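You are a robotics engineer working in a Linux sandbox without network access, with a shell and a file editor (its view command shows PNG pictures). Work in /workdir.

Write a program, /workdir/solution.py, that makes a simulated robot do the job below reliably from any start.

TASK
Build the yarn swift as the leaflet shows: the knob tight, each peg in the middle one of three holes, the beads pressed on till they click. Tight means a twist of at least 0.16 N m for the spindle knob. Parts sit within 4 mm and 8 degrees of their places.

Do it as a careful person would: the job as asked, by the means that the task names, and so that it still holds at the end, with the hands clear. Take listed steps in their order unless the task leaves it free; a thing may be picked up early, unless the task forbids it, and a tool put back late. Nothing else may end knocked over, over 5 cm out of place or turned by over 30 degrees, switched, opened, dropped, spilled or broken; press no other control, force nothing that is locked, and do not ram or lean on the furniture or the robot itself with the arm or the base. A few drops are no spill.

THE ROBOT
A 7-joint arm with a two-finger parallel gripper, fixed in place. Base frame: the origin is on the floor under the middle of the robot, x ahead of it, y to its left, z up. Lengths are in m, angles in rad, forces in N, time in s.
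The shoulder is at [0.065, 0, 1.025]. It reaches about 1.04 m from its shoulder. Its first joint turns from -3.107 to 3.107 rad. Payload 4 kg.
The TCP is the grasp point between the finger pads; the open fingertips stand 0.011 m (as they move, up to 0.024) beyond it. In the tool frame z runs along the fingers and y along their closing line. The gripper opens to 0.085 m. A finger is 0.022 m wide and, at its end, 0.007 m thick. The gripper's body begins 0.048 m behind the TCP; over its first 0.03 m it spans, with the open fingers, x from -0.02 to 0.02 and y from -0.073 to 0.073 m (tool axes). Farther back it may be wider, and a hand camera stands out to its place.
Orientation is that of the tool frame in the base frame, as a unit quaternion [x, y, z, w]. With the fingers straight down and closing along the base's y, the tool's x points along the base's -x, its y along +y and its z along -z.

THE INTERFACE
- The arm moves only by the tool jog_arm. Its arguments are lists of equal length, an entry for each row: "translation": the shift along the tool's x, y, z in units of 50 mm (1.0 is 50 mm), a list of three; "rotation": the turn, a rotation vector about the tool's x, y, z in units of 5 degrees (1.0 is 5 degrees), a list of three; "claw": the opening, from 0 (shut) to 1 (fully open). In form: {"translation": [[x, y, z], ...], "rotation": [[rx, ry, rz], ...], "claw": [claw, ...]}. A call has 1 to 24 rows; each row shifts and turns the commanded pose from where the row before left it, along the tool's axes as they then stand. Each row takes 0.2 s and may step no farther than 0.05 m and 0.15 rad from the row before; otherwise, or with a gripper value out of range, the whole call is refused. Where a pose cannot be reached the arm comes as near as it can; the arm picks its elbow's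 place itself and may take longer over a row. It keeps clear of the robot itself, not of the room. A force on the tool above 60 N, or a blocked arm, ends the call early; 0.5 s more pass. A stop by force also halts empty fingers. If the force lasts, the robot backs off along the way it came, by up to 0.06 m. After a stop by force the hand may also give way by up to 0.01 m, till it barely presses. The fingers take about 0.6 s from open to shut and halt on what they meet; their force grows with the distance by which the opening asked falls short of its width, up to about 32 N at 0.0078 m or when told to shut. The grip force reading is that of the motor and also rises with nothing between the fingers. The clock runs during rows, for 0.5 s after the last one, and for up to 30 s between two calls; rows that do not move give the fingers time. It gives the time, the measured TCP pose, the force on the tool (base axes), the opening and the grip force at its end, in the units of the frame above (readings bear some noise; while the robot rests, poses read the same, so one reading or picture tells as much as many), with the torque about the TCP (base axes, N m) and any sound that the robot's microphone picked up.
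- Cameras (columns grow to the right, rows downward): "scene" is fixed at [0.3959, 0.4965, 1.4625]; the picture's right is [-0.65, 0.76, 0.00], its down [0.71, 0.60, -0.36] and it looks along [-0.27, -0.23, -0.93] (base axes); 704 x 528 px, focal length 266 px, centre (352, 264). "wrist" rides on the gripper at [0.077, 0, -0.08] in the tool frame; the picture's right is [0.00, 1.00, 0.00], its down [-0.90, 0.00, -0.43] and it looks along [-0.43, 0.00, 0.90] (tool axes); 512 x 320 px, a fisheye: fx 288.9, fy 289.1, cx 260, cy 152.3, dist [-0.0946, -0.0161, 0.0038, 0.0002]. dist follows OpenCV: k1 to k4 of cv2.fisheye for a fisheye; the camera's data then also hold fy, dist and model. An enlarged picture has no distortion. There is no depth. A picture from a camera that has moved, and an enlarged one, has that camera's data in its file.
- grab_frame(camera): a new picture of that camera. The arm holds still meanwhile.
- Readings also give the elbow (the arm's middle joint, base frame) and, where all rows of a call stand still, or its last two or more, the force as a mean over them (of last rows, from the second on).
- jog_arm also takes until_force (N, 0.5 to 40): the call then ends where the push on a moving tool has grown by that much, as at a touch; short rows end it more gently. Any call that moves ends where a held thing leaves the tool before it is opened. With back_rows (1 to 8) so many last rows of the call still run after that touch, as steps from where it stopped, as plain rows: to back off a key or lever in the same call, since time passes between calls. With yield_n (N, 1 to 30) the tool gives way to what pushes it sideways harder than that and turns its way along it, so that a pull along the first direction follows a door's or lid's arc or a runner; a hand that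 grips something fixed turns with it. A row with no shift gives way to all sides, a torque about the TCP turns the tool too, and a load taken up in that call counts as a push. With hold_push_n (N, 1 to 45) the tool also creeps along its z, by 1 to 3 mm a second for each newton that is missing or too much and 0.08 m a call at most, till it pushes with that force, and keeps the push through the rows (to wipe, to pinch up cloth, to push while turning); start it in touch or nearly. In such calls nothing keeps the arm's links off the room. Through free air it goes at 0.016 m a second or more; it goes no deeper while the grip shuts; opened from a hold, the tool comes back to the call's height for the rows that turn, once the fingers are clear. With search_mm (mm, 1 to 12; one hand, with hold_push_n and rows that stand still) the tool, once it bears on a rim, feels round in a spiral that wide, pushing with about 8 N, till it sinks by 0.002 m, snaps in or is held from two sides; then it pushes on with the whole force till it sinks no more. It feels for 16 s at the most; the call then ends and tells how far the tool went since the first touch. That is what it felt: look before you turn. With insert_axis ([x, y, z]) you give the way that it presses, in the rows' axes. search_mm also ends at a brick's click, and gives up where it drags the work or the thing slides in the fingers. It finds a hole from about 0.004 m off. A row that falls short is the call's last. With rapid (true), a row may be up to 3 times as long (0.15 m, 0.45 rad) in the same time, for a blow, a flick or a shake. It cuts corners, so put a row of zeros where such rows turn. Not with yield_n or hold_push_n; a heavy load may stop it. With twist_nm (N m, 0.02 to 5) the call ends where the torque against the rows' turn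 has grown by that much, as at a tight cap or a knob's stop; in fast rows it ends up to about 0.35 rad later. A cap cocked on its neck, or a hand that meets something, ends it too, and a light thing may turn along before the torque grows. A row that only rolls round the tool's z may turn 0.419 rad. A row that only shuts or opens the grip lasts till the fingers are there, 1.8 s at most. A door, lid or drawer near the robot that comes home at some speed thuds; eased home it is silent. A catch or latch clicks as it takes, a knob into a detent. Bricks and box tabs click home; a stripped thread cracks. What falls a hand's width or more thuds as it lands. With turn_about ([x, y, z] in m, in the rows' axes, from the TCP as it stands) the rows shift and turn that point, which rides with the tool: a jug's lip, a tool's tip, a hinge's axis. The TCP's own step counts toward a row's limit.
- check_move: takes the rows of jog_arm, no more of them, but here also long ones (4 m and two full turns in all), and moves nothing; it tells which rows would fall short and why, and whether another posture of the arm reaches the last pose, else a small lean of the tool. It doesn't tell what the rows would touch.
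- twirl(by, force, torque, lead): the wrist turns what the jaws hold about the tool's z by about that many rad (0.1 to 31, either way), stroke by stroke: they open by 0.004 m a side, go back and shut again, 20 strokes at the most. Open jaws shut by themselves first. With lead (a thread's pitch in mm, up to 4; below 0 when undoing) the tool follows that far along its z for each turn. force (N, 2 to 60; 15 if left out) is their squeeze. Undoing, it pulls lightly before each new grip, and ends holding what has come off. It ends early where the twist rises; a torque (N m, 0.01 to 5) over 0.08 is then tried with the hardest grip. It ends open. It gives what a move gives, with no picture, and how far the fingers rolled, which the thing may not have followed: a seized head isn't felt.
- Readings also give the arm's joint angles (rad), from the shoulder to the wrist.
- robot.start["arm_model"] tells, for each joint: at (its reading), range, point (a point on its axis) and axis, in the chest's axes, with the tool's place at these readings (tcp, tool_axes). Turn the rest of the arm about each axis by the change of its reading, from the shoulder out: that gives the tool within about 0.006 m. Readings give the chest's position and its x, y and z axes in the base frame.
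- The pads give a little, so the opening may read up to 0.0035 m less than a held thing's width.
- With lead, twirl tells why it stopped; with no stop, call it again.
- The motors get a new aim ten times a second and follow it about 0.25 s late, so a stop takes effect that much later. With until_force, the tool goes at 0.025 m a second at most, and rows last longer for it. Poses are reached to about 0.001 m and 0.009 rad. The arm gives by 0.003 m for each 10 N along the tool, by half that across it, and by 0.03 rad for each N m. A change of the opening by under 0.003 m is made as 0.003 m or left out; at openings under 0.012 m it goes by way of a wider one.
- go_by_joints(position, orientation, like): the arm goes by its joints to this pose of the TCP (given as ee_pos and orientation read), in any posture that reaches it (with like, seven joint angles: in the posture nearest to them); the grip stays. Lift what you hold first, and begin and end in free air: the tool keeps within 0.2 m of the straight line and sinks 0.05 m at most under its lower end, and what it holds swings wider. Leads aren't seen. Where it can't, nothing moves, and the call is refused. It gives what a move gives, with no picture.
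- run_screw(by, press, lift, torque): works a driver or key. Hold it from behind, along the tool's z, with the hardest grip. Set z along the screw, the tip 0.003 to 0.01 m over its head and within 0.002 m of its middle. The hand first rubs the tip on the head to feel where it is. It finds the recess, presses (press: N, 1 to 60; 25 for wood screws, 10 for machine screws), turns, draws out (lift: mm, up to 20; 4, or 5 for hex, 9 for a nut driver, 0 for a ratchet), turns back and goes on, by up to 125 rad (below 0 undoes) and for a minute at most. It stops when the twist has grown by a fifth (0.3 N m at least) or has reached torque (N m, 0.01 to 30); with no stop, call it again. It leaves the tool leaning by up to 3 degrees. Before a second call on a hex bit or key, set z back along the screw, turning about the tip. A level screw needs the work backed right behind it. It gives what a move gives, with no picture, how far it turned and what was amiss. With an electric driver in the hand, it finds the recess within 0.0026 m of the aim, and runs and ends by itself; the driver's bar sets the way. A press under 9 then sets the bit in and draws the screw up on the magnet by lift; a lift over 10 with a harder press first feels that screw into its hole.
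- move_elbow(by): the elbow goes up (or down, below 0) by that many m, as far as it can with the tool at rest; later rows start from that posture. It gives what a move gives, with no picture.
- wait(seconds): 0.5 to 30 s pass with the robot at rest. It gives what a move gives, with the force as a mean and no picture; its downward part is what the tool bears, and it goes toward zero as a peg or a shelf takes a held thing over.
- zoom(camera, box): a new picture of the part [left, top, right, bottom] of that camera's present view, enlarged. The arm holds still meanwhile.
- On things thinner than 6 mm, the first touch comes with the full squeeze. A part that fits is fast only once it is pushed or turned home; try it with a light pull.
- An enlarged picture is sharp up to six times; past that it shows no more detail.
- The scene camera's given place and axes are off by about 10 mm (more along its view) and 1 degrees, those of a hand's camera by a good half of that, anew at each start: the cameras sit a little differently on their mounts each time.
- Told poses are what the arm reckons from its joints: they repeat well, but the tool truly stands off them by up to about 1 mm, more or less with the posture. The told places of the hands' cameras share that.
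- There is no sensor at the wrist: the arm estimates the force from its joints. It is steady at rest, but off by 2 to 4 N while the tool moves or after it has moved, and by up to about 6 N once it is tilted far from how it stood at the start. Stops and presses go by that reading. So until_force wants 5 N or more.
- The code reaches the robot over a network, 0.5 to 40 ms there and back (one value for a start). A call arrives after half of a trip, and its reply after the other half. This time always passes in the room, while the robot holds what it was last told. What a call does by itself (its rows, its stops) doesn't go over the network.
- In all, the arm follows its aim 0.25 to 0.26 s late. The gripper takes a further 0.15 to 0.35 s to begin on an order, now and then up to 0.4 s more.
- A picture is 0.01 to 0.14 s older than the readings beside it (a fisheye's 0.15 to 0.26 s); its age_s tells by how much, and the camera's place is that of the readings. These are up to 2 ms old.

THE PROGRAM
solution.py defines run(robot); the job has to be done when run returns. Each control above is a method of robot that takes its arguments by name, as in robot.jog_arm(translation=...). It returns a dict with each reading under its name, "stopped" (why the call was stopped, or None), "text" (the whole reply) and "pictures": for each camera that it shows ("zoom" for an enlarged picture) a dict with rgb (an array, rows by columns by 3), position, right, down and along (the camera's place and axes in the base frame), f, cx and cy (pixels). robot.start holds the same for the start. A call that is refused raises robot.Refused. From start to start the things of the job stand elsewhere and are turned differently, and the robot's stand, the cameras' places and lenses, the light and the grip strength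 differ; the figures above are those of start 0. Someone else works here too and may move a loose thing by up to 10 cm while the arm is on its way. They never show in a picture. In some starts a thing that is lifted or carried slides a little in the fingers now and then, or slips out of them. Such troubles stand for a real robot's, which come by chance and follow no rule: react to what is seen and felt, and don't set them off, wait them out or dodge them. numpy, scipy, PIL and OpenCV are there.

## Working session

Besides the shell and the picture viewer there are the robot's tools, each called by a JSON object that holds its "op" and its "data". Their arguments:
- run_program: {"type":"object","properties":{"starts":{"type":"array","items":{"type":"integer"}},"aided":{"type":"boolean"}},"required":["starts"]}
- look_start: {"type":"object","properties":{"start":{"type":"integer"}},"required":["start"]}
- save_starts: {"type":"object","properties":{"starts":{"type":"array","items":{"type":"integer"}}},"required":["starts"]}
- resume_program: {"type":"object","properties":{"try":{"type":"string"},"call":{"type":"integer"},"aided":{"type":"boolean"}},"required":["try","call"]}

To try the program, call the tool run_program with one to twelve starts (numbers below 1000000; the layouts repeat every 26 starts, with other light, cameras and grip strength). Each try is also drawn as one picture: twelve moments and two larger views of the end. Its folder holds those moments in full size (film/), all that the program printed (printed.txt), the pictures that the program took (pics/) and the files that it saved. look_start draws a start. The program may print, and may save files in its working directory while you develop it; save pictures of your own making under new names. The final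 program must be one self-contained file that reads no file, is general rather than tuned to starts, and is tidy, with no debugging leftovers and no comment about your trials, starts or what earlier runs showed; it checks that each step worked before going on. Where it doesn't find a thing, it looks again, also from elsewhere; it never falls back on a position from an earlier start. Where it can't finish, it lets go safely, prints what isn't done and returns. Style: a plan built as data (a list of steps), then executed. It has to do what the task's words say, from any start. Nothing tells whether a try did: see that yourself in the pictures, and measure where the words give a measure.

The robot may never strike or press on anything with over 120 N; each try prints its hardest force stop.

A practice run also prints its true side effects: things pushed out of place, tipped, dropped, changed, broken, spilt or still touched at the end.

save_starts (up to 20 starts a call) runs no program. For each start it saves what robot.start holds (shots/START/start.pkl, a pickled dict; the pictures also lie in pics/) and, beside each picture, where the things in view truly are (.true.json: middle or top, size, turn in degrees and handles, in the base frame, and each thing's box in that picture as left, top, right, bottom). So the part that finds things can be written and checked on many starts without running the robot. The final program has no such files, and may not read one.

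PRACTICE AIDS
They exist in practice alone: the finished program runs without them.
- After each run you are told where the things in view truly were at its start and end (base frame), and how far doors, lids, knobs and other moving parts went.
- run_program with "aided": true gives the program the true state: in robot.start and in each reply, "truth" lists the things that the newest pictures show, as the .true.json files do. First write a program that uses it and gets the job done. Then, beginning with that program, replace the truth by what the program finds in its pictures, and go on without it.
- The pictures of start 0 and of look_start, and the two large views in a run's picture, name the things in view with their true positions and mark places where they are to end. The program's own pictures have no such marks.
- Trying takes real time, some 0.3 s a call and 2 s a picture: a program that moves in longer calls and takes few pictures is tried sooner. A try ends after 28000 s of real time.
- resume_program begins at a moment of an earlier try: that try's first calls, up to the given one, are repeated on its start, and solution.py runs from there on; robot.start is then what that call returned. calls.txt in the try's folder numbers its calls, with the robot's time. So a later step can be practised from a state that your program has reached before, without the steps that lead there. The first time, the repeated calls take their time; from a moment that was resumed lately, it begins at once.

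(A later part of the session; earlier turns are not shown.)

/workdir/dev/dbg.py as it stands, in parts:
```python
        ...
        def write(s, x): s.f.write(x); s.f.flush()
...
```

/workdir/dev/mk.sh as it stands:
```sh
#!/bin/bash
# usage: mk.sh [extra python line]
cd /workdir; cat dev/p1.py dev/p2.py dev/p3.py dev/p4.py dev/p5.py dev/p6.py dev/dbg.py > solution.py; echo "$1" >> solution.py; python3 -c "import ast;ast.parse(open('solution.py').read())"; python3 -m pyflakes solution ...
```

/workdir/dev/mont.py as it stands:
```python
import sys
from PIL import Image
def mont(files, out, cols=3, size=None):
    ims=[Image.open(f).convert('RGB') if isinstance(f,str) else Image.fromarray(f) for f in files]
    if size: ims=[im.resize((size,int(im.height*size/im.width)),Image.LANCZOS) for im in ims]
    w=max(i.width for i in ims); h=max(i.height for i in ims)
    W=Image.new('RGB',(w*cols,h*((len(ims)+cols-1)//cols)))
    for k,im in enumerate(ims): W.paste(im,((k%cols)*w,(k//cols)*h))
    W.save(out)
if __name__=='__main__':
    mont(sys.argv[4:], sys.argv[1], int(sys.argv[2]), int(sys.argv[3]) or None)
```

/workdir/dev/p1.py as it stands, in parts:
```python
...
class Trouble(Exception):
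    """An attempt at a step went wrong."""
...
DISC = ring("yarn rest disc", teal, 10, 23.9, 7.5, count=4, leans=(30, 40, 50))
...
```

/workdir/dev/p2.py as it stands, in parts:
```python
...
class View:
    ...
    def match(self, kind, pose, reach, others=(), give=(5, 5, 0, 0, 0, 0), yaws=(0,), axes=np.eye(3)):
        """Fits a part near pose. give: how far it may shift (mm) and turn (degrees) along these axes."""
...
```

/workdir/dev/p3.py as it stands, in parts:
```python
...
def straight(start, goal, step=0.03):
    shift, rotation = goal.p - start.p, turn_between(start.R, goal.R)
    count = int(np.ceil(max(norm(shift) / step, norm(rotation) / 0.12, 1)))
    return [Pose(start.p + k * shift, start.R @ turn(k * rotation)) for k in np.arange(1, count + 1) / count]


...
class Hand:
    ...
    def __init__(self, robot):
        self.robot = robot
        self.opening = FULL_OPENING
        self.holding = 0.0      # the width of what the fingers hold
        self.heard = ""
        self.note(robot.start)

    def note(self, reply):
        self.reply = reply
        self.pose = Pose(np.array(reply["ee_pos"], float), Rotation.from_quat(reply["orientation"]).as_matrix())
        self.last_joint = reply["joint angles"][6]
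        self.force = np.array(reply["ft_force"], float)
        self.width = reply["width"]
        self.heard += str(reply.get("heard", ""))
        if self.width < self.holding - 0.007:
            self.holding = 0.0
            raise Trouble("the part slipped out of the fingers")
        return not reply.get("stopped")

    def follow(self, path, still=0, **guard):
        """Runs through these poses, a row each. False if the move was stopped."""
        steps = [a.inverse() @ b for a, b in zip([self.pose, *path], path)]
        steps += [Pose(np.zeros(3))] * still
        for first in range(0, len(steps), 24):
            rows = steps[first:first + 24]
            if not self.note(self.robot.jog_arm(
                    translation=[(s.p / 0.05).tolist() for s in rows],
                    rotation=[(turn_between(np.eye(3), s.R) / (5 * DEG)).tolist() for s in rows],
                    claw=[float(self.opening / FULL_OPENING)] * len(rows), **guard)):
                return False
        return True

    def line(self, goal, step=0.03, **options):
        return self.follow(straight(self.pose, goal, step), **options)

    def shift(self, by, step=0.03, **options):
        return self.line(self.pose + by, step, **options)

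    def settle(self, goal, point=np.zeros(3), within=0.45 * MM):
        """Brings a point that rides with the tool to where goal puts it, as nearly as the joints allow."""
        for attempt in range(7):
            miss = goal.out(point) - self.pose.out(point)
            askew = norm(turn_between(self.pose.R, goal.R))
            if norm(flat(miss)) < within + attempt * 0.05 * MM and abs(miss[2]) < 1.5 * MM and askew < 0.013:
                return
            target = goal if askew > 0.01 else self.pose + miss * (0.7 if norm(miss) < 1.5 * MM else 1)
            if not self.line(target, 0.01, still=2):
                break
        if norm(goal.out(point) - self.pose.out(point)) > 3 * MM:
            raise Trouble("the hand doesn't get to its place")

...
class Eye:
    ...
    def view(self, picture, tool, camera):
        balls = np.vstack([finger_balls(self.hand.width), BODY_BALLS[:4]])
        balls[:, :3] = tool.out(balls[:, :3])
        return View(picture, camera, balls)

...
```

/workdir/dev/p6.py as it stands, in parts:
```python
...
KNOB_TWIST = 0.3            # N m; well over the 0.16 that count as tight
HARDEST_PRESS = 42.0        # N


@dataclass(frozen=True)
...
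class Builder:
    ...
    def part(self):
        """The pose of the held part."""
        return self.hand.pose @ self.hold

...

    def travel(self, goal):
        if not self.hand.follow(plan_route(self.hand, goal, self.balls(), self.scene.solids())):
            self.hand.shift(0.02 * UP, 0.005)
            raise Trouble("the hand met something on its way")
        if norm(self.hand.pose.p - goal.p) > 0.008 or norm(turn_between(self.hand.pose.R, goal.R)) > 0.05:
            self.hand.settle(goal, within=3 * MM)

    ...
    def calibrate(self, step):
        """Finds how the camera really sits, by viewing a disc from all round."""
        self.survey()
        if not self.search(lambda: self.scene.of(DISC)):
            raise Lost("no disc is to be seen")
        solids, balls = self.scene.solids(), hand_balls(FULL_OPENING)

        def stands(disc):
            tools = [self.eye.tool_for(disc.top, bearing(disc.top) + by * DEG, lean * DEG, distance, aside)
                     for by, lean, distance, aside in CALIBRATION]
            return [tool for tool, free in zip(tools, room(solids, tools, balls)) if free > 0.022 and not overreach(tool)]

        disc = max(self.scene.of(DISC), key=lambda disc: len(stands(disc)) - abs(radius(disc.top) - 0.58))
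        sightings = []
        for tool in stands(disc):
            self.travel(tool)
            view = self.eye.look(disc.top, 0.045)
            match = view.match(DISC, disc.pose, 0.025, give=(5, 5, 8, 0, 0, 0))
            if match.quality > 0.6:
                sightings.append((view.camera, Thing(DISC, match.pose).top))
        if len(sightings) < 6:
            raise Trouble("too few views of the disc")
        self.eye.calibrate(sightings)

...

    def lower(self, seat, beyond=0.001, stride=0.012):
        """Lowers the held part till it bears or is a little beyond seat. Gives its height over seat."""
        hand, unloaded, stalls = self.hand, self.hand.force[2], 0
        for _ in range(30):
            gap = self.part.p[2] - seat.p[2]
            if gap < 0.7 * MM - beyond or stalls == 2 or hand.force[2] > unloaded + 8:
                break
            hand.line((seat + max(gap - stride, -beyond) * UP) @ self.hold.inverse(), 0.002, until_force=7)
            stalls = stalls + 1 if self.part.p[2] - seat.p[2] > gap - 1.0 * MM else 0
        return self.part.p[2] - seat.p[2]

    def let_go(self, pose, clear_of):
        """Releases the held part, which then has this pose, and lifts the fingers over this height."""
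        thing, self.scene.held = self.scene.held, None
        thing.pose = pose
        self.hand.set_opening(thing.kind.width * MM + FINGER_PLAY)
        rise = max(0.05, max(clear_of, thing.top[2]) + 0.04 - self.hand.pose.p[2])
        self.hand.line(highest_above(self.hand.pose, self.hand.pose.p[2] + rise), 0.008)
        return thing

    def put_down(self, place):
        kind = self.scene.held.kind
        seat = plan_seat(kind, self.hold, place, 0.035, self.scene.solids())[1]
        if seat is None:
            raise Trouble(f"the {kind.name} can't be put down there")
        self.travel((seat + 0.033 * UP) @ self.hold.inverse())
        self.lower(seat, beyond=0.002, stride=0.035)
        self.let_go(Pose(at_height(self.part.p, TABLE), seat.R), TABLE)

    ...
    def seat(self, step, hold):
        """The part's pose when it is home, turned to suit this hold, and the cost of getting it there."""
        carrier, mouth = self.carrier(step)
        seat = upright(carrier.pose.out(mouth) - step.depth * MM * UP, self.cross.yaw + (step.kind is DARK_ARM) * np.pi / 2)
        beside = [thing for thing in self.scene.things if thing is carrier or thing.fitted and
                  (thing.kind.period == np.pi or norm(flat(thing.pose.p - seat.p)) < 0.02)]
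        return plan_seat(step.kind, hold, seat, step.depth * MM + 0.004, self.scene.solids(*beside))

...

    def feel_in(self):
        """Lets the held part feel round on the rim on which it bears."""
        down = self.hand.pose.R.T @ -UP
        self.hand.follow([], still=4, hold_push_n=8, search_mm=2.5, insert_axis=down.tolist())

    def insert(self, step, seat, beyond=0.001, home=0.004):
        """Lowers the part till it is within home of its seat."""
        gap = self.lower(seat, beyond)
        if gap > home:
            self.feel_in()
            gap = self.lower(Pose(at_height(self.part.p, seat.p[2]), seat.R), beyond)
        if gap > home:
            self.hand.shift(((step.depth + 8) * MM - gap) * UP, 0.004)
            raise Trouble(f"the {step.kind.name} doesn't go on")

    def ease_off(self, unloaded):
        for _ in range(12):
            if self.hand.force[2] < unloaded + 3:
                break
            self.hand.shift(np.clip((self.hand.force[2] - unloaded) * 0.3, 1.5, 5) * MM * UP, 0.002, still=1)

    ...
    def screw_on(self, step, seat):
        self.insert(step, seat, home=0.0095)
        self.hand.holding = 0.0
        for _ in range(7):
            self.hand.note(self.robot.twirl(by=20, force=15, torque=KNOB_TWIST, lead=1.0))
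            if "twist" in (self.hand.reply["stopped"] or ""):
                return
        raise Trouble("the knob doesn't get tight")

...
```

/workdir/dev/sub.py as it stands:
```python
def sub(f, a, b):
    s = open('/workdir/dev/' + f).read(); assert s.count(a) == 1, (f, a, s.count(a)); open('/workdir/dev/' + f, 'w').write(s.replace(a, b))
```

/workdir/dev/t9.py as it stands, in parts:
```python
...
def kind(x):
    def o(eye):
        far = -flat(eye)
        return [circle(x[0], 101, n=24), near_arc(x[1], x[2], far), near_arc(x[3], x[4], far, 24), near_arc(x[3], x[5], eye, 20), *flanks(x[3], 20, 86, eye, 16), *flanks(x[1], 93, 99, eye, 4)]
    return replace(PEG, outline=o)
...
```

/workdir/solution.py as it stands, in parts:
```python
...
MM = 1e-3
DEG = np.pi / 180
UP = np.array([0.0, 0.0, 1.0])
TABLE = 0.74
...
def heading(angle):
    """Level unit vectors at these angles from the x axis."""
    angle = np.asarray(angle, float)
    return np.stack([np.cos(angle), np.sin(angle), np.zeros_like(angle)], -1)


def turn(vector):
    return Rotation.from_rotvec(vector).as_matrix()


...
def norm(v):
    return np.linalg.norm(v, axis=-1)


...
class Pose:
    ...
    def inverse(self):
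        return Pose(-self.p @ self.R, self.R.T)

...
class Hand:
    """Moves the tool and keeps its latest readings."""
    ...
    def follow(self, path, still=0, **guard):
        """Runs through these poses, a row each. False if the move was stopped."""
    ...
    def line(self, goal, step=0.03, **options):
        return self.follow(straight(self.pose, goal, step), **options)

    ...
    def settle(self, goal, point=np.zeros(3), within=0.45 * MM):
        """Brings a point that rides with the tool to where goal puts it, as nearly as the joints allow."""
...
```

{"op": "resume_program", "data": {"try": "014_start6", "call": 661}}

```text
start 6: the program ran to its end; ended at 760 s after 19 calls; force stops 0; side effects: sw upper is still touched; picture: runs/019_start6/film.png
truly, at the start (base frame, m): swift base middle [0.522, 0.51, 0.794], turned -135.0 degrees; ball bearing middle [0.734, 0.31, 0.745], turned 92.0 degrees; thrust washer middle [0.781, 0.155, 0.744], turned -133.0 degrees; brass collar middle [0.448, 0.383, 0.746], turned -68.0 degrees; pale arm middle [0.337, 0.395, 0.751], turned -47.0 degrees; dark arm middle [0.22, 0.389, 0.751], turned 136.0 degrees; yarn peg middle [0.55, 0.125, 0.795], turned 126.0 degrees; yarn rest disc middle [0.137, 0.57, 0.745], turned -86.0 degrees; yarn peg middle [0.591, 0.155, 0.795], turned 126.0 degrees; yarn rest disc middle [0.059, 0.755, 0.745], turned -108.0 degrees; yarn peg middle [0.58, 0.085, 0.795], turned 126.0 degrees; yarn rest disc middle [0.335, 0.608, 0.745], turned -57.0 degrees; yarn peg middle [0.62, 0.114, 0.795], turned 126.0 degrees; yarn rest disc middle [0.101, 0.674, 0.745], turned 174.0 degrees; spindle knob middle [0.528, 0.349, 0.749], turned 57.0 degrees;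 peg bead middle [0.368, 0.463, 0.75], turned -174.0 degrees
truly, at the end (base frame, m): swift base middle [0.522, 0.511, 0.794], turned -135.0 degrees; ball bearing middle [0.522, 0.51, 0.787], turned 115.0 degrees; thrust washer middle [0.523, 0.511, 0.797], turned -94.0 degrees; brass collar middle [0.448, 0.383, 0.746], turned -68.0 degrees; pale arm middle [0.523, 0.51, 0.813], turned 173.0 degrees; dark arm middle [0.523, 0.51, 0.826], turned 83.0 degrees; yarn rest disc middle [0.137, 0.57, 0.745], turned -86.0 degrees; yarn rest disc middle [0.059, 0.755, 0.745], turned -108.0 degrees; yarn rest disc middle [0.335, 0.608, 0.745], turned -57.0 degrees; yarn rest disc middle [0.101, 0.674, 0.745], turned 174.0 degrees; spindle knob middle [0.603, 0.313, 0.749], turned 48.0 degrees; peg bead middle [0.368, 0.463, 0.75], turned -174.0 degrees; peg bead middle [0.266, 0.66, 0.75], turned -20.0 degrees; peg bead middle [0.343, 0.69, 0.75], turned 116.0 degrees; peg bead middle [0.213, 0.673, 0.75], turned 118.0 degrees; leaflet middle [0.64, 0.764, 0.873], turned -49.0 degrees
   t743.3 [518.3 476.2 102.6] F [-1.   1.  -1.9] M [0.05, 0.05, 0.37] w30.1  
   t744.5 [518.8 476.3 102.8] F [-3.9  0.6 -0.8] M [0.1, 0.14, 0.46] w30.1  
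   t745.6 [518.9 476.2 102.5] F [-7.   0.3  0.2] M [0.1, 0.2, 0.53] w30.1  
   t746.7 [518.7 476.2 102.6] F [-5.9 -0.3  0.1] M [0.17, 0.19, 0.5] w30.1  
   t747.8 [518.5 476.2 102.5] F [-4.4  1.5 -0.8] M [0.19, 0.03, 0.43] w30.1  
   t749.0 [518.1 475.  101.7] F [-2.   1.9 -2.2] M [0.19, 0.0, 0.41] w30.1  
   t750.1 [517.6 475.  102.2] F [ 2.6  1.7 -3.6] M [0.15, 0.09, 0.29] w30.1  
   t751.2 [518.  474.9 102. ] F [ 0.4  0.  -2.3] M [-0.08, -0.08, 0.15] w30.1  
   t752.3 [518.6 476.3 101.7] F [ 0.5 -2.4 -1.8] M [-0.18, 0.0, 0.28] w30.1  
   t753.4 [518.6 476.4 101.9] F [ 0.1 -4.3 -3.1] M [-0.2, -0.04, 0.21] w30.1  
   t754.6 [518.4 476.4 102. ] F [-1.4 -7.1 -2.7] M [-0.22, -0.09, 0.13] w30.1  
   t755.7 [518.4 476.4 101.9] F [-0.1 -5.  -3.3] M [-0.27, -0.11, 0.12] w30.1  
   t756.8 [518.  476.6 102.9] F [ 1.2 -3.6 -3.8] M [-0.09, 0.11, 0.07] w30.1  
   t758.1 [517.7 475.5 103.5] F [ 0.3 -0.4 -2.7] M [0.06, -0.03, 0.1] w30.1  
   t759.2 [517.5 475.1 102.8] F [ 1.5  3.6 -1.8] M [0.0, 0.01, 0.17] w30.1  
   t760.3 [517.9 475.2 101.7] F [ 1.   3.1 -2.5] M [-0.04, 0.0, 0.22] w30.1
```

```bash
cd /workdir/runs; python3 ../dev/mont.py ../tmp/m.png 2 800 019_start6/z0.png 014_start6/v189.jpg
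```

```text
(no output)
```

View /workdir/tmp/m.png

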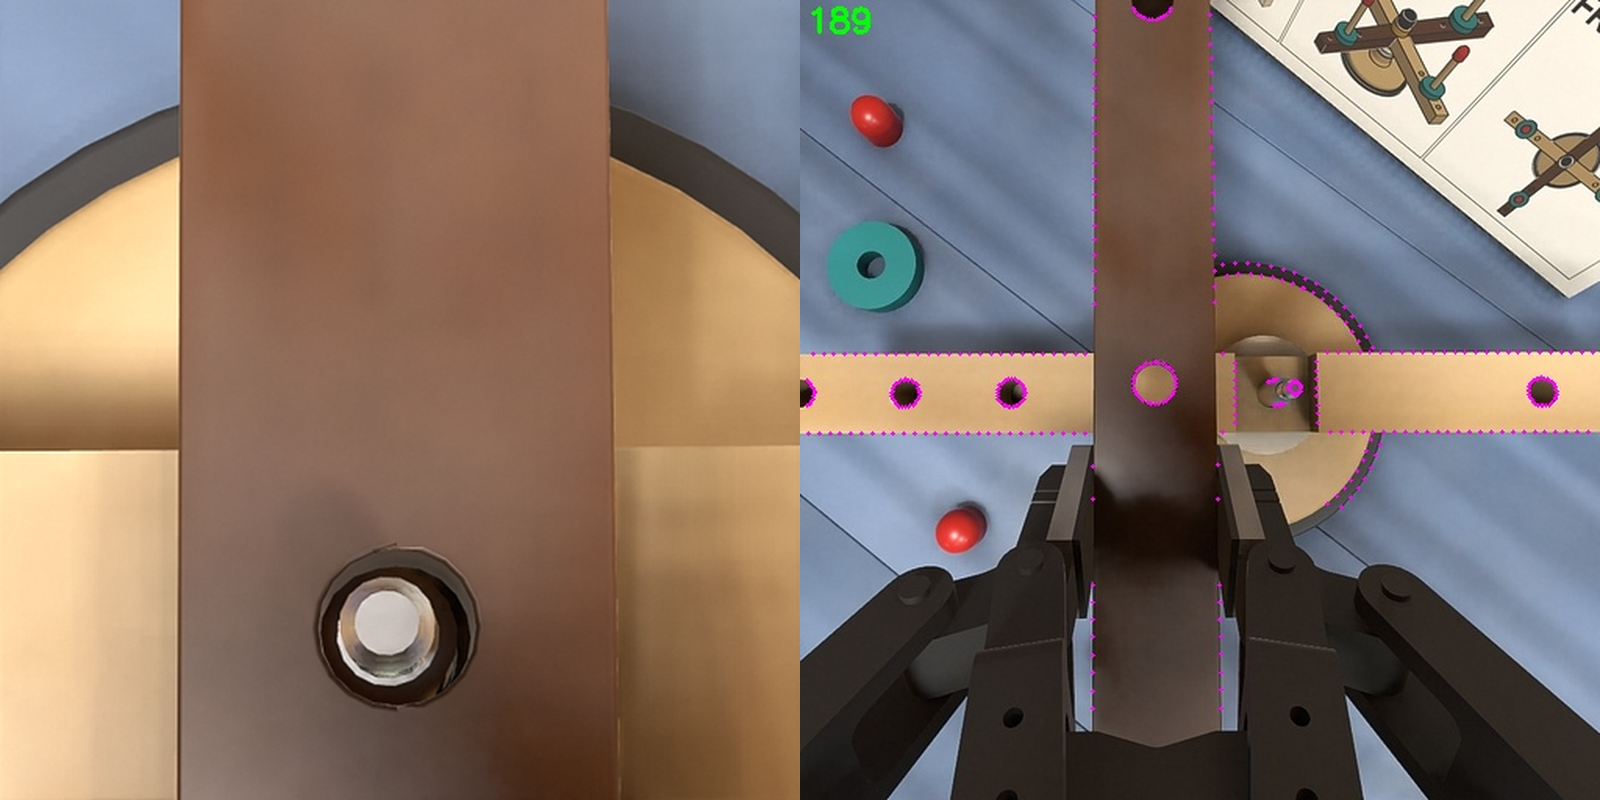

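```bash
cd /workdir/dev; cat > e9.py <<'EOF'
def run(robot):
    Hand.note = _n
    h = Hand(robot); h.opening = 0.0
    x = Pose(np.array([.5183, .4758, .74+.1023]), h.pose.R)
    rng = np.random.default_rng(1)
    zb = lambda: (h.pose.p[2]-TABLE)/MM - 26.3
    def reset():
        h.line(x, .004); h.settle(x)
    def circle(r, press, n=12, wig=0):
        a = np.arange(20)*2*np.pi/n + rng.uniform(0, 6)
        h.follow([x + -.003*UP] + [Pose(x.p + r*MM*heading(t)*min(1, (k+1)/4) - (3+press)*MM*UP, turn(UP*wig*DEG*np.sin(1.7*t)) @ x.R) for k, t in enumerate(a)] + [x + -(3+press)*MM*UP], still=2)
    for name in ('c2', 's1.5', 'c3', 'c2w', 's2.5'):
        out = []
        for rep in range(4):
            reset()
            if rep:     # shove the pale arm to a random side
                pass
            t0 = h.reply['time_s']
            for n in range(1, 4):
                if name[0] == 's':
                    h.line(x + -.003*UP, .002); h.follow([], still=4, hold_push_n=8, search_mm=float(name[1:]), insert_axis=(h.pose.R.T @ -UP).tolist())
                else: circle(float(name[1]), 4, wig=1.0*('w' in name))
                if zb() < 71: break
                h.line(x, .004)
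            out.append('n%d %.0fs z%.1f F%.0f' % (n, h.reply['time_s']-t0, zb(), h.force[2]))
            if zb() < 71:
                d = heading(rng.uniform(0, 6.3)); h.line(x + -.008*UP, .004); h.line(x + -.008*UP + 2.5*MM*d, still=2); h.line(x + 2.5*MM*d, .002, still=1)
        print(name, ' | '.join(out))
EOF
cd ..; cat dev/p[1-6].py dev/dbg.py dev/e9.py > solution.py
```

```text
(no output)
```

{"op": "resume_program", "data": {"try": "014_start6", "call": 661}}

```text
start 6: the program ran to its end; ended at 1248 s after 204 calls; force stops 0; side effects: sw upper is still touched; picture: runs/020_start6/film.png
truly, at the start (base frame, m): swift base middle [0.522, 0.51, 0.794], turned -135.0 degrees; ball bearing middle [0.734, 0.31, 0.745], turned 92.0 degrees; thrust washer middle [0.781, 0.155, 0.744], turned -133.0 degrees; brass collar middle [0.448, 0.383, 0.746], turned -68.0 degrees; pale arm middle [0.337, 0.395, 0.751], turned -47.0 degrees; dark arm middle [0.22, 0.389, 0.751], turned 136.0 degrees; yarn peg middle [0.55, 0.125, 0.795], turned 126.0 degrees; yarn rest disc middle [0.137, 0.57, 0.745], turned -86.0 degrees; yarn peg middle [0.591, 0.155, 0.795], turned 126.0 degrees; yarn rest disc middle [0.059, 0.755, 0.745], turned -108.0 degrees; yarn peg middle [0.58, 0.085, 0.795], turned 126.0 degrees; yarn rest disc middle [0.335, 0.608, 0.745], turned -57.0 degrees; yarn peg middle [0.62, 0.114, 0.795], turned 126.0 degrees; yarn rest disc middle [0.101, 0.674, 0.745], turned 174.0 degrees; spindle knob middle [0.528, 0.349, 0.749], turned 57.0 degrees; peg bead middle [0.368, 0.463, 0.75], turned -174.0 degrees
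truly, at the end (base frame, m): swift base middle [0.523, 0.511, 0.794], turned -136.0 degrees; brass collar middle [0.448, 0.383, 0.746], turned -68.0 degrees; pale arm middle [0.523, 0.511, 0.813], turned 173.0 degrees; dark arm middle [0.523, 0.51, 0.826], turned 83.0 degrees; yarn rest disc middle [0.137, 0.57, 0.745], turned -86.0 degrees; yarn rest disc middle [0.059, 0.755, 0.745], turned -108.0 degrees; yarn rest disc middle [0.335, 0.608, 0.745], turned -57.0 degrees; yarn rest disc middle [0.101, 0.674, 0.745], turned 174.0 degrees; spindle knob middle [0.603, 0.313, 0.749], turned 48.0 degrees; peg bead middle [0.368, 0.463, 0.75], turned -174.0 degrees; peg bead middle [0.266, 0.66, 0.75], turned -20.0 degrees; peg bead middle [0.343, 0.69, 0.75], turned 116.0 degrees; peg bead middle [0.213, 0.673, 0.75], turned 118.0 degrees; leaflet middle [0.64, 0.764, 0.873], turned -49.0 degrees; dowel holder middle [0.585, 0.12, 0.751], turned -54.0 degrees
c2 n3 18s z72.9 F2 | n3 18s z72.8 F0 | n3 18s z72.7 F1 | n3 18s z72.9 F-1
s1.5 n3 56s z72.6 F2 | n3 55s z72.9 F1 | n3 55s z72.6 F1 | n3 55s z72.7 F1
c3 n3 18s z72.9 F1 | n1 5s z68.6 F-2 | n1 5s z68.4 F-3 | n1 5s z69.4 F-2
c2w n2 11s z68.7 F-2 | n1 5s z68.6 F-2 | n1 5s z69.9 F-2 | n1 5s z68.8 F-2
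s2.5 n1 6s z61.7 F2 | n1 6s z61.8 F0 | n1 4s z61.5 F1 | n1 5s z61.5 F0
```

```bash
cd /workdir/dev; cat > e9.py <<'EOF'
def run(robot):
    Hand.note = _n
    h = Hand(robot); h.opening = 0.0
    x = Pose(np.array([.5183, .4758, .74+.1023]), h.pose.R)
    zb = lambda: (h.pose.p[2]-TABLE)/MM - 26.3
    h.line(x, .004); h.settle(x)
    def d(mm, **k):
        h.follow([h.pose + mm*MM*UP], still=2, **k); print('%+.1f -> z%.2f F%.1f' % (mm, zb(), h.force[2]), end=' | ')
    for mm in (-3, -2, -2, -2, 0, 0, 1, 1, 1, 1, 1, 1, 1): d(mm)
    print(); print(h.reply['text'][-600:])
    h.line(x, .004); h.settle(x)
    for mm in (-8, 0, -1, -1, -1, -1, 2, 2, 2, 2, 2): d(mm)
    print()
    h.line(x, .004); h.settle(x)
    d(-8, until_force=8); print(h.reply['stopped'])
    for mm in (0, -2, -2, 2, 2): d(mm)
EOF
cd ..; cat dev/p[1-6].py dev/dbg.py dev/e9.py > solution.py
```

```text
(no output)
```

{"op": "resume_program", "data": {"try": "014_start6", "call": 661}}

```text
start 6: the program ran to its end; ended at 782 s after 37 calls; force stops 0; side effects: sw lower is still touched; sw upper is still touched; picture: runs/021_start6/film.png
truly, at the start (base frame, m): swift base middle [0.522, 0.51, 0.794], turned -135.0 degrees; ball bearing middle [0.734, 0.31, 0.745], turned 92.0 degrees; thrust washer middle [0.781, 0.155, 0.744], turned -133.0 degrees; brass collar middle [0.448, 0.383, 0.746], turned -68.0 degrees; pale arm middle [0.337, 0.395, 0.751], turned -47.0 degrees; dark arm middle [0.22, 0.389, 0.751], turned 136.0 degrees; yarn peg middle [0.55, 0.125, 0.795], turned 126.0 degrees; yarn rest disc middle [0.137, 0.57, 0.745], turned -86.0 degrees; yarn peg middle [0.591, 0.155, 0.795], turned 126.0 degrees; yarn rest disc middle [0.059, 0.755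, 0.745], turned -108.0 degrees; yarn peg middle [0.58, 0.085, 0.795], turned 126.0 degrees; yarn rest disc middle [0.335, 0.608, 0.745], turned -57.0 degrees; yarn peg middle [0.62, 0.114, 0.795], turned 126.0 degrees; yarn rest disc middle [0.101, 0.674, 0.745], turned 174.0 degrees; spindle knob middle [0.528, 0.349, 0.749], turned 57.0 degrees; peg bead middle [0.368, 0.463, 0.75], turned -174.0 degrees
truly, at the end (base frame, m): swift base middle [0.523, 0.511, 0.794], turned -135.0 degrees; brass collar middle [0.448, 0.383, 0.746], turned -68.0 degrees; pale arm middle [0.523, 0.511, 0.813], turned 173.0 degrees; dark arm middle [0.523, 0.511, 0.824], turned 83.0 degrees; yarn rest disc middle [0.137, 0.57, 0.745], turned -86.0 degrees; yarn rest disc middle [0.059, 0.755, 0.745], turned -108.0 degrees; yarn rest disc middle [0.335, 0.608, 0.745], turned -57.0 degrees; yarn rest disc middle [0.101, 0.674, 0.745], turned 174.0 degrees; spindle knob middle [0.603, 0.313, 0.749], turned 48.0 degrees; peg bead middle [0.368, 0.463, 0.75], turned -174.0 degrees; peg bead middle [0.266, 0.66, 0.75], turned -20.0 degrees; peg bead middle [0.343, 0.69, 0.75], turned 116.0 degrees; peg bead middle [0.213, 0.673, 0.75], turned 118.0 degrees; leaflet middle [0.64, 0.764, 0.873], turned -49.0 degrees; dowel holder middle [0.585, 0.12, 0.751], turned -54.0 degrees
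-3.0 -> z73.30 F-1.7 | -2.0 -> z72.90 F1.0 | -2.0 -> z72.80 F3.9 | -2.0 -> z72.80 F6.5 | +0.0 -> z72.80 F6.5 | +0.0 -> z72.80 F6.4 | +1.0 -> z72.80 F5.3 | +1.0 -> z72.80 F4.0 | +1.0 -> z72.60 F2.8 | +1.0 -> z72.60 F1.8 | +1.0 -> z72.70 F-0.1 | +1.0 -> z72.90 F-2.1 | +1.0 -> z74.50 F-2.5 | 
time_s: 756.8
ee_pos: [0.5183, 0.4754, 0.8408]
orientation: [0.727, 0.637, 0.192, -0.169]
ft_force: [0.1, 0.1, -2.5]
mean force: [0.11, 0.13, -2.45]
moment: [0.02, 0.02, 0.18]
width: 0.0301
grip_force: 37.8
joint angles: [0.618, 0.815, -0.024, 1.464, -0.66, 0.593, 1.312]
elbow: [0.313, 0.173, 1.3139]
joints allow a turn about the tool's z of: [4.712, -2.967]
chest position: [-0.0, 0.0, 1.025]
chest axes: [[1.0, 0.0, 0.0], [0.0, 1.0, 0.0], [0.0, 0.0, 1.0]]
-8.0 -> z72.70 F3.5 | +0.0 -> z72.70 F3.5 | -1.0 -> z72.70 F4.8 | -1.0 -> z72.70 F6.0 | -1.0 -> z72.60 F7.3 | -1.0 -> z72.60 F8.6 | +2.0 -> z72.60 F7.4 | +2.0 -> z72.70 F4.9 | +2.0 -> z72.80 F2.3 | +2.0 -> z73.00 F0.8 | +2.0 -> z73.10 F-2.4 | 
-8.0 -> z73.00 F-1.3 | stopped in row 3: the force on the tool changed by as much as was asked; the commanded pose now lies on the row's line, as far along as the tool got
+0.0 -> z73.00 F-1.6 | -2.0 -> z72.90 F1.8 | -2.0 -> z72.80 F3.1 | +2.0 -> z72.90 F1.9 | +2.0 -> z72.90 F-0.6 |
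```

```bash
cd /workdir/dev; python3 - <<'EOF'
from sub import sub
sub('p3.py', '''        self.heard = ""
        self.note(robot.start)
''', '''        self.heard = ""
        self.note(robot.start)
        self.aim = self.pose    # the commanded pose, from which the tool gives way under a load
''')
sub('p3.py', '''        self.heard += str(reply.get("heard", ""))
''', '''        self.heard += str(reply.get("heard", ""))
        if reply.get("stopped"):
            self.aim = self.pose
''')
sub('p3.py', '''        steps = [a.inverse() @ b for a, b in zip([self.pose, *path], path)]
        steps += [Pose(np.zeros(3))] * still
        for first in range(0, len(steps), 24):
            rows = steps[first:first + 24]
            if not''', '''        path = [self.aim, *path]
        path += path[-1:] * still
        for first in range(0, len(path) - 1, 24):
            poses = path[first:first + 25]
            rows = [a.inverse() @ b for a, b in zip(poses, poses[1:])]
            self.aim = poses[-1]
            if not''')
sub('p3.py', "return self.follow(straight(self.pose, goal, step), **options)", "return self.follow(straight(self.aim, goal, step), **options)")
sub('p3.py', "return self.line(self.pose + by, step, **options)", "return self.line(self.aim + by, step, **options)")
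sub('p3.py', '''            target = goal if askew > 0.01 else self.pose + miss * (0.7 if norm(miss) < 1.5 * MM else 1)
''', '''            target = self.aim + miss * (0.7 if norm(miss) < 1.5 * MM else 1)
            if askew > 0.01:
                target = self.aim @ self.pose.inverse() @ goal
''')
EOF
cat > e9.py <<'EOF'
def run(robot):
    Hand.note = _n
    h = Hand(robot); h.opening = 0.0
    x0 = Pose(np.array([.5183, .4758, .74+.1023]), h.pose.R)
    c = np.array([.5226, .5106, 0])
    rng = np.random.default_rng(1)
    zb = lambda: (h.pose.p[2]-TABLE)/MM - 26.3
    def spin(x, a): return Pose(c, turn(UP*a*DEG)) @ Pose(-c) @ x
    def circle(x, r, press, n=10):
        a = np.arange(20)*2*np.pi/n*rng.choice([-1,1]) + rng.uniform(0, 6)
        h.follow([x + -.003*UP] + [x + (r*MM*heading(t)*min(1, (k+1)/4) - (3+press)*MM*UP) for k, t in enumerate(a)] + [x + -(3+press)*MM*UP], still=2)
    for name in ('c3', 's2.5', 'c4', 's4', 'y3'):
        out = []
        for rep, yaw in enumerate((0, .8, 0, -.8, 0)):
            x = spin(x0, yaw)
            if not (rep == 0 and name == 'c3'):
                h.line(x + .014*UP, .004); h.settle(x + .014*UP); 
            h.line(x, .003, until_force=10); 
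            if zb() > 78: out.append('high %.1f' % zb()); h.line(x, .003, until_force=15)
            t0 = h.reply['time_s']
            for n in range(1, 6):
                if name[0] == 's':
                    h.line(x + -.003*UP, .002); h.follow([], still=4, hold_push_n=8, search_mm=float(name[1:]), insert_axis=(h.pose.R.T @ -UP).tolist()); h.aim = h.pose
                elif name[0] == 'y':
                    xx = spin(x, (0, .5, -.5, 1, -1)[n-1]); h.line(xx); circle(xx, 3, 3.5)
                else: circle(x, float(name[1]), 3.5)
                if zb() < 71.3: break
                h.line(x, .004)
            out.append('n%d %.0fs z%.1f F%.0f' % (n, h.reply['time_s']-t0, zb(), h.force[2]))
            if zb() < 71.3:
                d = heading(rng.uniform(0, 6.3)); h.line(x + -.008*UP, .004); h.line(x + -.008*UP + 2*MM*d, still=2); h.line(x + 2*MM*d + .014*UP, .002, still=1)
        print(name, ' | '.join(out))
EOF
cd ..; cat dev/p[1-6].py dev/dbg.py dev/e9.py > solution.py
```

```text
(no output)
```

{"op": "resume_program", "data": {"try": "014_start6", "call": 661}}

```text
start 6: the program ran to its end; ended at 1319 s after 265 calls; force stops 0; side effects: sw upper is still touched; picture: runs/022_start6/film.png
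truly, at the start (base frame, m): swift base middle [0.522, 0.51, 0.794], turned -135.0 degrees; ball bearing middle [0.734, 0.31, 0.745], turned 92.0 degrees; thrust washer middle [0.781, 0.155, 0.744], turned -133.0 degrees; brass collar middle [0.448, 0.383, 0.746], turned -68.0 degrees; pale arm middle [0.337, 0.395, 0.751], turned -47.0 degrees; dark arm middle [0.22, 0.389, 0.751], turned 136.0 degrees; yarn peg middle [0.55, 0.125, 0.795], turned 126.0 degrees; yarn rest disc middle [0.137, 0.57, 0.745], turned -86.0 degrees; yarn peg middle [0.591, 0.155, 0.795], turned 126.0 degrees; yarn rest disc middle [0.059, 0.755, 0.745], turned -108.0 degrees; yarn peg middle [0.58, 0.085, 0.795], turned 126.0 degrees; yarn rest disc middle [0.335, 0.608, 0.745], turned -57.0 degrees; yarn peg middle [0.62, 0.114, 0.795], turned 126.0 degrees; yarn rest disc middle [0.101, 0.674, 0.745], turned 174.0 degrees; spindle knob middle [0.528, 0.349, 0.749], turned 57.0 degrees; peg bead middle [0.368, 0.463, 0.75], turned -174.0 degrees
truly, at the end (base frame, m): swift base middle [0.523, 0.51, 0.794], turned -135.0 degrees; thrust washer middle [0.523, 0.511, 0.797], turned -82.0 degrees; brass collar middle [0.448, 0.383, 0.746], turned -68.0 degrees; pale arm middle [0.523, 0.511, 0.813], turned 173.0 degrees; dark arm middle [0.524, 0.508, 0.844], turned 83.0 degrees; yarn rest disc middle [0.137, 0.57, 0.745], turned -86.0 degrees; yarn rest disc middle [0.059, 0.755, 0.745], turned -108.0 degrees; yarn rest disc middle [0.335, 0.608, 0.745], turned -57.0 degrees; yarn rest disc middle [0.101, 0.674, 0.745], turned 174.0 degrees; spindle knob middle [0.603, 0.313, 0.749], turned 48.0 degrees; peg bead middle [0.368, 0.463, 0.75], turned -174.0 degrees; peg bead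 middle [0.266, 0.66, 0.75], turned -20.0 degrees; peg bead middle [0.343, 0.69, 0.75], turned 116.0 degrees; peg bead middle [0.213, 0.673, 0.75], turned 118.0 degrees; leaflet middle [0.64, 0.764, 0.873], turned -49.0 degrees; dowel holder middle [0.585, 0.12, 0.751], turned -54.0 degrees
c3 n5 32s z74.5 F-3 | n5 31s z74.7 F-3 | n5 31s z74.6 F-3 | n5 31s z74.3 F-3 | high 82.3 | n5 31s z76.4 F-3
s2.5 n1 9s z61.8 F1 | n1 8s z62.0 F-0 | n1 6s z61.9 F0 | high 82.4 | n1 7s z61.8 F-0 | n1 5s z61.9 F0
c4 high 83.8 | n5 31s z82.8 F8 | n1 6s z69.4 F-2 | n1 5s z67.6 F-3 | n1 5s z68.5 F-2 | n1 5s z68.6 F-1
s4 n1 4s z61.6 F1 | high 83.2 | n2 25s z61.3 F1 | high 80.6 | n1 5s z61.3 F0 | high 82.7 | n2 15s z61.1 F1 | high 82.6 | n2 14s z60.9 F-0
y3 n1 6s z69.2 F-3 | high 82.1 | n5 35s z81.9 F6 | n1 6s z68.9 F-1 | n1 6s z69.5 F-4 | n1 6s z68.8 F-2
```

```bash
cd /workdir/dev; python3 - <<'EOF'
from sub import sub
s = open('p6.py').read()
a = s.index('    def lower(self'); b = s.index('    def let_go')
s = s[:a] + '''    def lower(self, seat, beyond):
        """Lowers the held part till it bears or is this far beyond seat. Gives its height over seat."""
        for _ in range(3):
            before = self.part.p[2]
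            way = (self.hand.aim @ self.hold).p[2] - seat.p[2] + beyond
            if way < 0.5 * MM or self.hand.shift(-way * UP, 0.0025, until_force=9) or before - self.part.p[2] < 1.5 * MM:
                break
        return self.part.p[2] - seat.p[2]

''' + s[b:]
a = s.index('    def feel_in(self'); b = s.index('    def ease_off')
s = s[:a] + '''    def insert(self, step, seat, beyond=0.001, home=0.004):
        """Lowers the part till it is within home of its seat, feeling round where it bears on a rim."""
        hand, gap = self.hand, self.lower(seat, beyond)
        for push, width in SEARCHES:
            if gap > home:
                hand.follow([], still=4, hold_push_n=push, search_mm=width, insert_axis=(-UP @ hand.pose.R).tolist())
                hand.aim = hand.pose
                gap = self.lower(seat, beyond)
        if gap > home:
            hand.shift(((step.depth + 8) * MM - gap) * UP, 0.004)
            raise Trouble(f"the {step.kind.name} doesn't go on")

''' + s[b:]
open('p6.py','w').write(s)
sub('p6.py', "self.lower(seat, beyond=0.002, stride=0.035)", "self.lower(seat, beyond=0.002)")
sub('p6.py', "HARDEST_PRESS = 42.0        # N\n", "HARDEST_PRESS = 42.0        # N\nSEARCHES = ((10, 2.5), (20, 2.5), (20, 4), (24, 2.5))   # the push (N) and the spiral's width (mm)\n")
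sub('p6.py', '''        sightings = []
''', '''        sightings, pose = [], disc.pose
''')
sub('p6.py', '''            match = view.match(DISC, disc.pose, 0.025, give=(5, 5, 8, 0, 0, 0))
            if match.quality > 0.6:
''', '''            match = max((view.match(DISC, pose + rise * UP, 0.025, give=(5, 5, 8, 0, 0, 0))
                         for rise in (0, 0.006, -0.006)), key=lambda match: match.quality)
            if match.quality > 0.6:
                pose = match.pose
''')
sub('p6.py', '''    def travel(self, goal):
''', '''    def travel(self, goal):
        self.hand.aim = self.hand.pose
''')
sub('p6.py', '''            self.hand.note(self.robot.twirl(by=20, force=15, torque=KNOB_TWIST, lead=1.0))
''', '''            self.hand.note(self.robot.twirl(by=20, force=15, torque=KNOB_TWIST, lead=1.0))
            self.hand.aim = self.hand.pose
''')
sub('p3.py', "if not self.line(target, 0.01, still=2):", "if not self.line(target, 0.005, still=2, until_force=14):")
EOF
./mk.sh "_LOG['verbose']=True"
```

```text
(no output)
```

{"op": "run_program", "data": {"starts": [0,1,5,6]}}

```text
start 0: the program ran to its end; ended at 949 s after 548 calls; force stops 0; side effects: none; picture: runs/023_start0/film.png
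truly, at the start (base frame, m): swift base middle [0.361, 0.499, 0.794], turned 44.0 degrees; ball bearing middle [0.427, 0.255, 0.745], turned 151.0 degrees; thrust washer middle [0.475, 0.172, 0.744], turned 26.0 degrees; brass collar middle [0.431, 0.381, 0.746], turned -102.0 degrees; pale arm middle [0.242, 0.42, 0.751], turned -42.0 degrees; dark arm middle [0.168, 0.381, 0.751], turned -42.0 degrees; yarn peg middle [0.571, 0.198, 0.795], turned 159.0 degrees; yarn rest disc middle [0.28, 0.619, 0.745], turned 57.0 degrees; yarn peg middle [0.589, 0.245, 0.795], turned 159.0 degrees; yarn rest disc middle [0.183, 0.705, 0.745], turned -26.0 degrees; yarn peg middle [0.618, 0.18, 0.795], turned 159.0 degrees; yarn rest disc middle [0.233, 0.546, 0.745], turned 42.0 degrees; yarn peg middle [0.636, 0.227, 0.795], turned 159.0 degrees; yarn rest disc middle [0.074, 0.616, 0.745], turned -55.0 degrees; spindle knob middle [0.485, 0.331, 0.749], turned -41.0 degrees; peg bead middle [0.154, 0.608, 0.75], turned 49.0 degrees
truly, at the end (base frame, m): swift base middle [0.362, 0.499, 0.794], turned 44.0 degrees; brass collar middle [0.362, 0.498, 0.83], turned -103.0 degrees; pale arm middle [0.362, 0.498, 0.813], turned 170.0 degrees; dark arm middle [0.362, 0.498, 0.813], turned -98.0 degrees; yarn peg middle [0.569, 0.531, 0.747], turned 105.0 degrees; yarn rest disc middle [0.28, 0.619, 0.745], turned 57.0 degrees; yarn peg middle [0.383, 0.637, 0.857], turned -142.0 degrees; yarn rest disc middle [0.183, 0.705, 0.745], turned -26.0 degrees; yarn peg middle [0.224, 0.522, 0.857], turned -79.0 degrees; yarn rest disc middle [-0.006, 0.666, 0.745], turned 65.0 degrees; yarn peg middle [0.225, 0.496, 0.791], turned -173.0 degrees; yarn rest disc middle [0.074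, 0.616, 0.745], turned -55.0 degrees; spindle knob middle [0.362, 0.499, 0.846], turned -29.0 degrees; peg bead middle [0.154, 0.608, 0.75], turned 49.0 degrees; peg bead middle [0.205, 0.776, 0.75], turned -163.0 degrees; peg bead middle [0.114, 0.68, 0.75], turned -112.0 degrees
peg 3 in its middle hole: the yarn peg isn't in its place; trying again
peg 3 in its middle hole: the swift isn't where it was; trying again
peg 3 in its middle hole: the yarn peg isn't in its place; trying again
peg 3 in its middle hole: the fingers can't get at the yarn peg; trying again
peg 3 in its middle hole: the fingers can't get at the yarn peg; trying again
peg 3 in its middle hole: the fingers can't get at the yarn peg; trying again
peg 3 in its middle hole: the fingers can't get at the yarn peg; trying again
Stopped at 'peg 3 in its middle hole': the fingers can't get at the yarn peg.

start 1: the program ran to its end; ended at 341 s after 311 calls; force stops 0; side effects: none; picture: runs/023_start1/film.png
truly, at the start (base frame, m): swift base middle [0.504, 0.515, 0.794], turned -47.0 degrees; ball bearing middle [0.67, 0.431, 0.745], turned -62.0 degrees; thrust washer middle [0.796, 0.108, 0.744], turned -116.0 degrees; brass collar middle [0.71, 0.258, 0.746], turned -153.0 degrees; pale arm middle [0.411, 0.383, 0.751], turned -50.0 degrees; dark arm middle [0.308, 0.359, 0.751], turned -41.0 degrees; yarn peg middle [0.547, 0.106, 0.795], turned 157.0 degrees; yarn rest disc middle [0.055, 0.641, 0.745], turned -79.0 degrees; yarn peg middle [0.566, 0.152, 0.795], turned 157.0 degrees; yarn rest disc middle [0.372, 0.676, 0.745], turned -34.0 degrees; yarn peg middle [0.593, 0.087, 0.795], turned 157.0 degrees; yarn rest disc middle [0.265, 0.845, 0.745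], turned -80.0 degrees; yarn peg middle [0.612, 0.133, 0.795], turned 157.0 degrees; yarn rest disc middle [0.43, 0.627, 0.745], turned -44.0 degrees; spindle knob middle [0.619, 0.352, 0.749], turned 80.0 degrees; peg bead middle [0.356, 0.564, 0.75], turned -90.0 degrees
truly, at the end (base frame, m): swift base middle [0.5, 0.49, 0.794], turned -28.0 degrees; ball bearing middle [0.67, 0.431, 0.745], turned -62.0 degrees; thrust washer middle [0.796, 0.108, 0.744], turned -116.0 degrees; brass collar middle [0.71, 0.258, 0.746], turned -153.0 degrees; pale arm middle [0.411, 0.383, 0.751], turned -50.0 degrees; dark arm middle [0.308, 0.359, 0.751], turned -41.0 degrees; yarn peg middle [0.547, 0.106, 0.795], turned 157.0 degrees; yarn rest disc middle [0.059, 0.698, 0.745], turned -79.0 degrees; yarn peg middle [0.566, 0.152, 0.795], turned 157.0 degrees; yarn rest disc middle [0.372, 0.676, 0.745], turned -34.0 degrees; yarn peg middle [0.593, 0.087, 0.795], turned 157.0 degrees; yarn rest disc middle [0.265, 0.845, 0.745], turned -80.0 degrees; yarn peg middle [0.612, 0.133, 0.795], turned 157.0 degrees; yarn rest disc middle [0.202, 0.648, 0.745], turned -26.0 degrees; spindle knob middle [0.619, 0.352, 0.749], turned 80.0 degrees; peg bead middle [0.356, 0.564, 0.75], turned -90.0 degrees
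make room round the base: the hand doesn't get to its place; trying again
make room round the base: the hand doesn't get to its place; trying again
make room round the base: the hand doesn't get to its place; trying again
make room round the base: the hand doesn't get to its place; trying again
make room round the base: the hand doesn't get to its place; trying again
make room round the base: the hand doesn't get to its place; trying again
make room round the base: the hand doesn't get to its place; trying again
Stopped at 'make room round the base': the hand doesn't get to its place.

start 5: the program ran to its end; ended at 1408 s after 688 calls; force stops 0; side effects: none; picture: runs/023_start5/film.png
truly, at the start (base frame, m): swift base middle [0.51, 0.534, 0.794], turned -38.0 degrees; ball bearing middle [0.674, -0.004, 0.745], turned -46.0 degrees; thrust washer middle [0.646, 0.362, 0.744], turned -140.0 degrees; brass collar middle [0.4, 0.376, 0.746], turned -79.0 degrees; pale arm middle [0.38, 0.291, 0.751], turned -46.0 degrees; dark arm middle [0.267, 0.281, 0.751], turned -47.0 degrees; yarn peg middle [0.626, 0.109, 0.795], turned 165.0 degrees; yarn rest disc middle [0.057, 0.69, 0.745], turned 163.0 degrees; yarn peg middle [0.639, 0.157, 0.795], turned 165.0 degrees; yarn rest disc middle [0.032, 0.577, 0.745], turned 176.0 degrees; yarn peg middle [0.675, 0.096, 0.795], turned 165.0 degrees; yarn rest disc middle [0.195, 0.742, 0.745], turned -173.0 degrees; yarn peg middle [0.688, 0.144, 0.795], turned 165.0 degrees; yarn rest disc middle [0.353, 0.506, 0.745], turned -141.0 degrees; spindle knob middle [0.591, 0.399, 0.749], turned 32.0 degrees; peg bead middle [0.471, 0.41, 0.75], turned 5.0 degrees
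truly, at the end (base frame, m): swift base middle [0.467, 0.496, 0.794], turned 6.0 degrees; brass collar middle [0.467, 0.496, 0.83], turned 26.0 degrees; pale arm middle [0.467, 0.496, 0.813], turned 45.0 degrees; dark arm middle [0.467, 0.496, 0.813], turned -47.0 degrees; yarn peg middle [0.567, 0.596, 0.857], turned -180.0 degrees; yarn rest disc middle [0.057, 0.69, 0.745], turned 163.0 degrees; yarn peg middle [0.605, 0.488, 0.791], turned 176.0 degrees; yarn rest disc middle [0.032, 0.577, 0.745], turned 176.0 degrees; yarn peg middle [0.609, 0.538, 0.791], turned 173.0 degrees; yarn rest disc middle [0.195, 0.742, 0.745], turned -173.0 degrees; yarn peg middle [0.583, 0.509, 0.747], turned -25.0 degrees; yarn rest disc middle [0.266, 0.649, 0.745], turned -124.0 degrees; spindle knob middle [0.467, 0.496, 0.846], turned 71.0 degrees; peg bead middle [0.435, 0.34, 0.75], turned 10.0 degrees; peg bead middle [0.202, 0.551, 0.75], turned 54.0 degrees; peg bead middle [0.109, 0.599, 0.75], turned 69.0 degrees
peg 1 in its middle hole: the yarn peg isn't in its place; trying again
peg 1 in its middle hole: the yarn peg isn't in its place; trying again
peg 1 in its middle hole: the swift isn't where it was; trying again
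peg 1 in its middle hole: the yarn peg isn't in its place; trying again
peg 1 in its middle hole: the swift isn't where it was; trying again
peg 1 in its middle hole: the yarn peg doesn't go on; trying again
peg 1 in its middle hole: the yarn peg isn't in its place; trying again
Stopped at 'peg 1 in its middle hole': the fingers can't get at the yarn peg.

start 6: the program ran to its end; ended at 976 s after 641 calls; force stops 0; side effects: none; picture: runs/023_start6/film.png
truly, at the start (base frame, m): swift base middle [0.522, 0.51, 0.794], turned -135.0 degrees; ball bearing middle [0.734, 0.31, 0.745], turned 92.0 degrees; thrust washer middle [0.781, 0.155, 0.744], turned -133.0 degrees; brass collar middle [0.448, 0.383, 0.746], turned -68.0 degrees; pale arm middle [0.337, 0.395, 0.751], turned -47.0 degrees; dark arm middle [0.22, 0.389, 0.751], turned 136.0 degrees; yarn peg middle [0.55, 0.125, 0.795], turned 126.0 degrees; yarn rest disc middle [0.137, 0.57, 0.745], turned -86.0 degrees; yarn peg middle [0.591, 0.155, 0.795], turned 126.0 degrees; yarn rest disc middle [0.059, 0.755, 0.745], turned -108.0 degrees; yarn peg middle [0.58, 0.085, 0.795], turned 126.0 degrees; yarn rest disc middle [0.335, 0.608, 0.745], turned -57.0 degrees; yarn peg middle [0.62, 0.114, 0.795], turned 126.0 degrees; yarn rest disc middle [0.101, 0.674, 0.745], turned 174.0 degrees; spindle knob middle [0.528, 0.349, 0.749], turned 57.0 degrees; peg bead middle [0.368, 0.463, 0.75], turned -174.0 degrees
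truly, at the end (base frame, m): swift base middle [0.521, 0.51, 0.794], turned -135.0 degrees; brass collar middle [0.521, 0.51, 0.83], turned -49.0 degrees; pale arm middle [0.522, 0.51, 0.813], turned 175.0 degrees; dark arm middle [0.522, 0.51, 0.813], turned 86.0 degrees; yarn peg middle [0.661, 0.498, 0.857], turned 167.0 degrees; yarn rest disc middle [0.137, 0.57, 0.745], turned -86.0 degrees; yarn peg middle [0.382, 0.52, 0.857], turned -171.0 degrees; yarn rest disc middle [0.059, 0.755, 0.745], turned -108.0 degrees; yarn peg middle [0.532, 0.649, 0.857], turned -166.0 degrees; yarn rest disc middle [0.335, 0.608, 0.745], turned -57.0 degrees; yarn peg middle [0.511, 0.37, 0.857], turned 175.0 degrees; yarn rest disc middle [0.101, 0.674, 0.745], turned 174.0 degrees; spindle knob middle [0.521, 0.51, 0.846], turned 66.0 degrees; peg bead middle [0.368, 0.463, 0.75], turned -174.0 degrees; peg bead middle [0.266, 0.66, 0.75], turned -20.0 degrees; peg bead middle [0.343, 0.69, 0.75], turned 116.0 degrees
calibrate the hand camera: the hand met something on its way; trying again
calibrate the hand camera: the hand met something on its way; trying again
calibrate the hand camera: the hand met something on its way; trying again
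calibrate the hand camera: the hand met something on its way; trying again
ball bearing on the spindle: the fingers missed the ball bearing; trying again
ball bearing on the spindle: the ball bearing has been moved; trying again
peg 4 in its middle hole: the yarn peg isn't in its place; trying again
Stopped at 'peg 4 in its middle hole': the yarn peg is nowhere to be seen.
```

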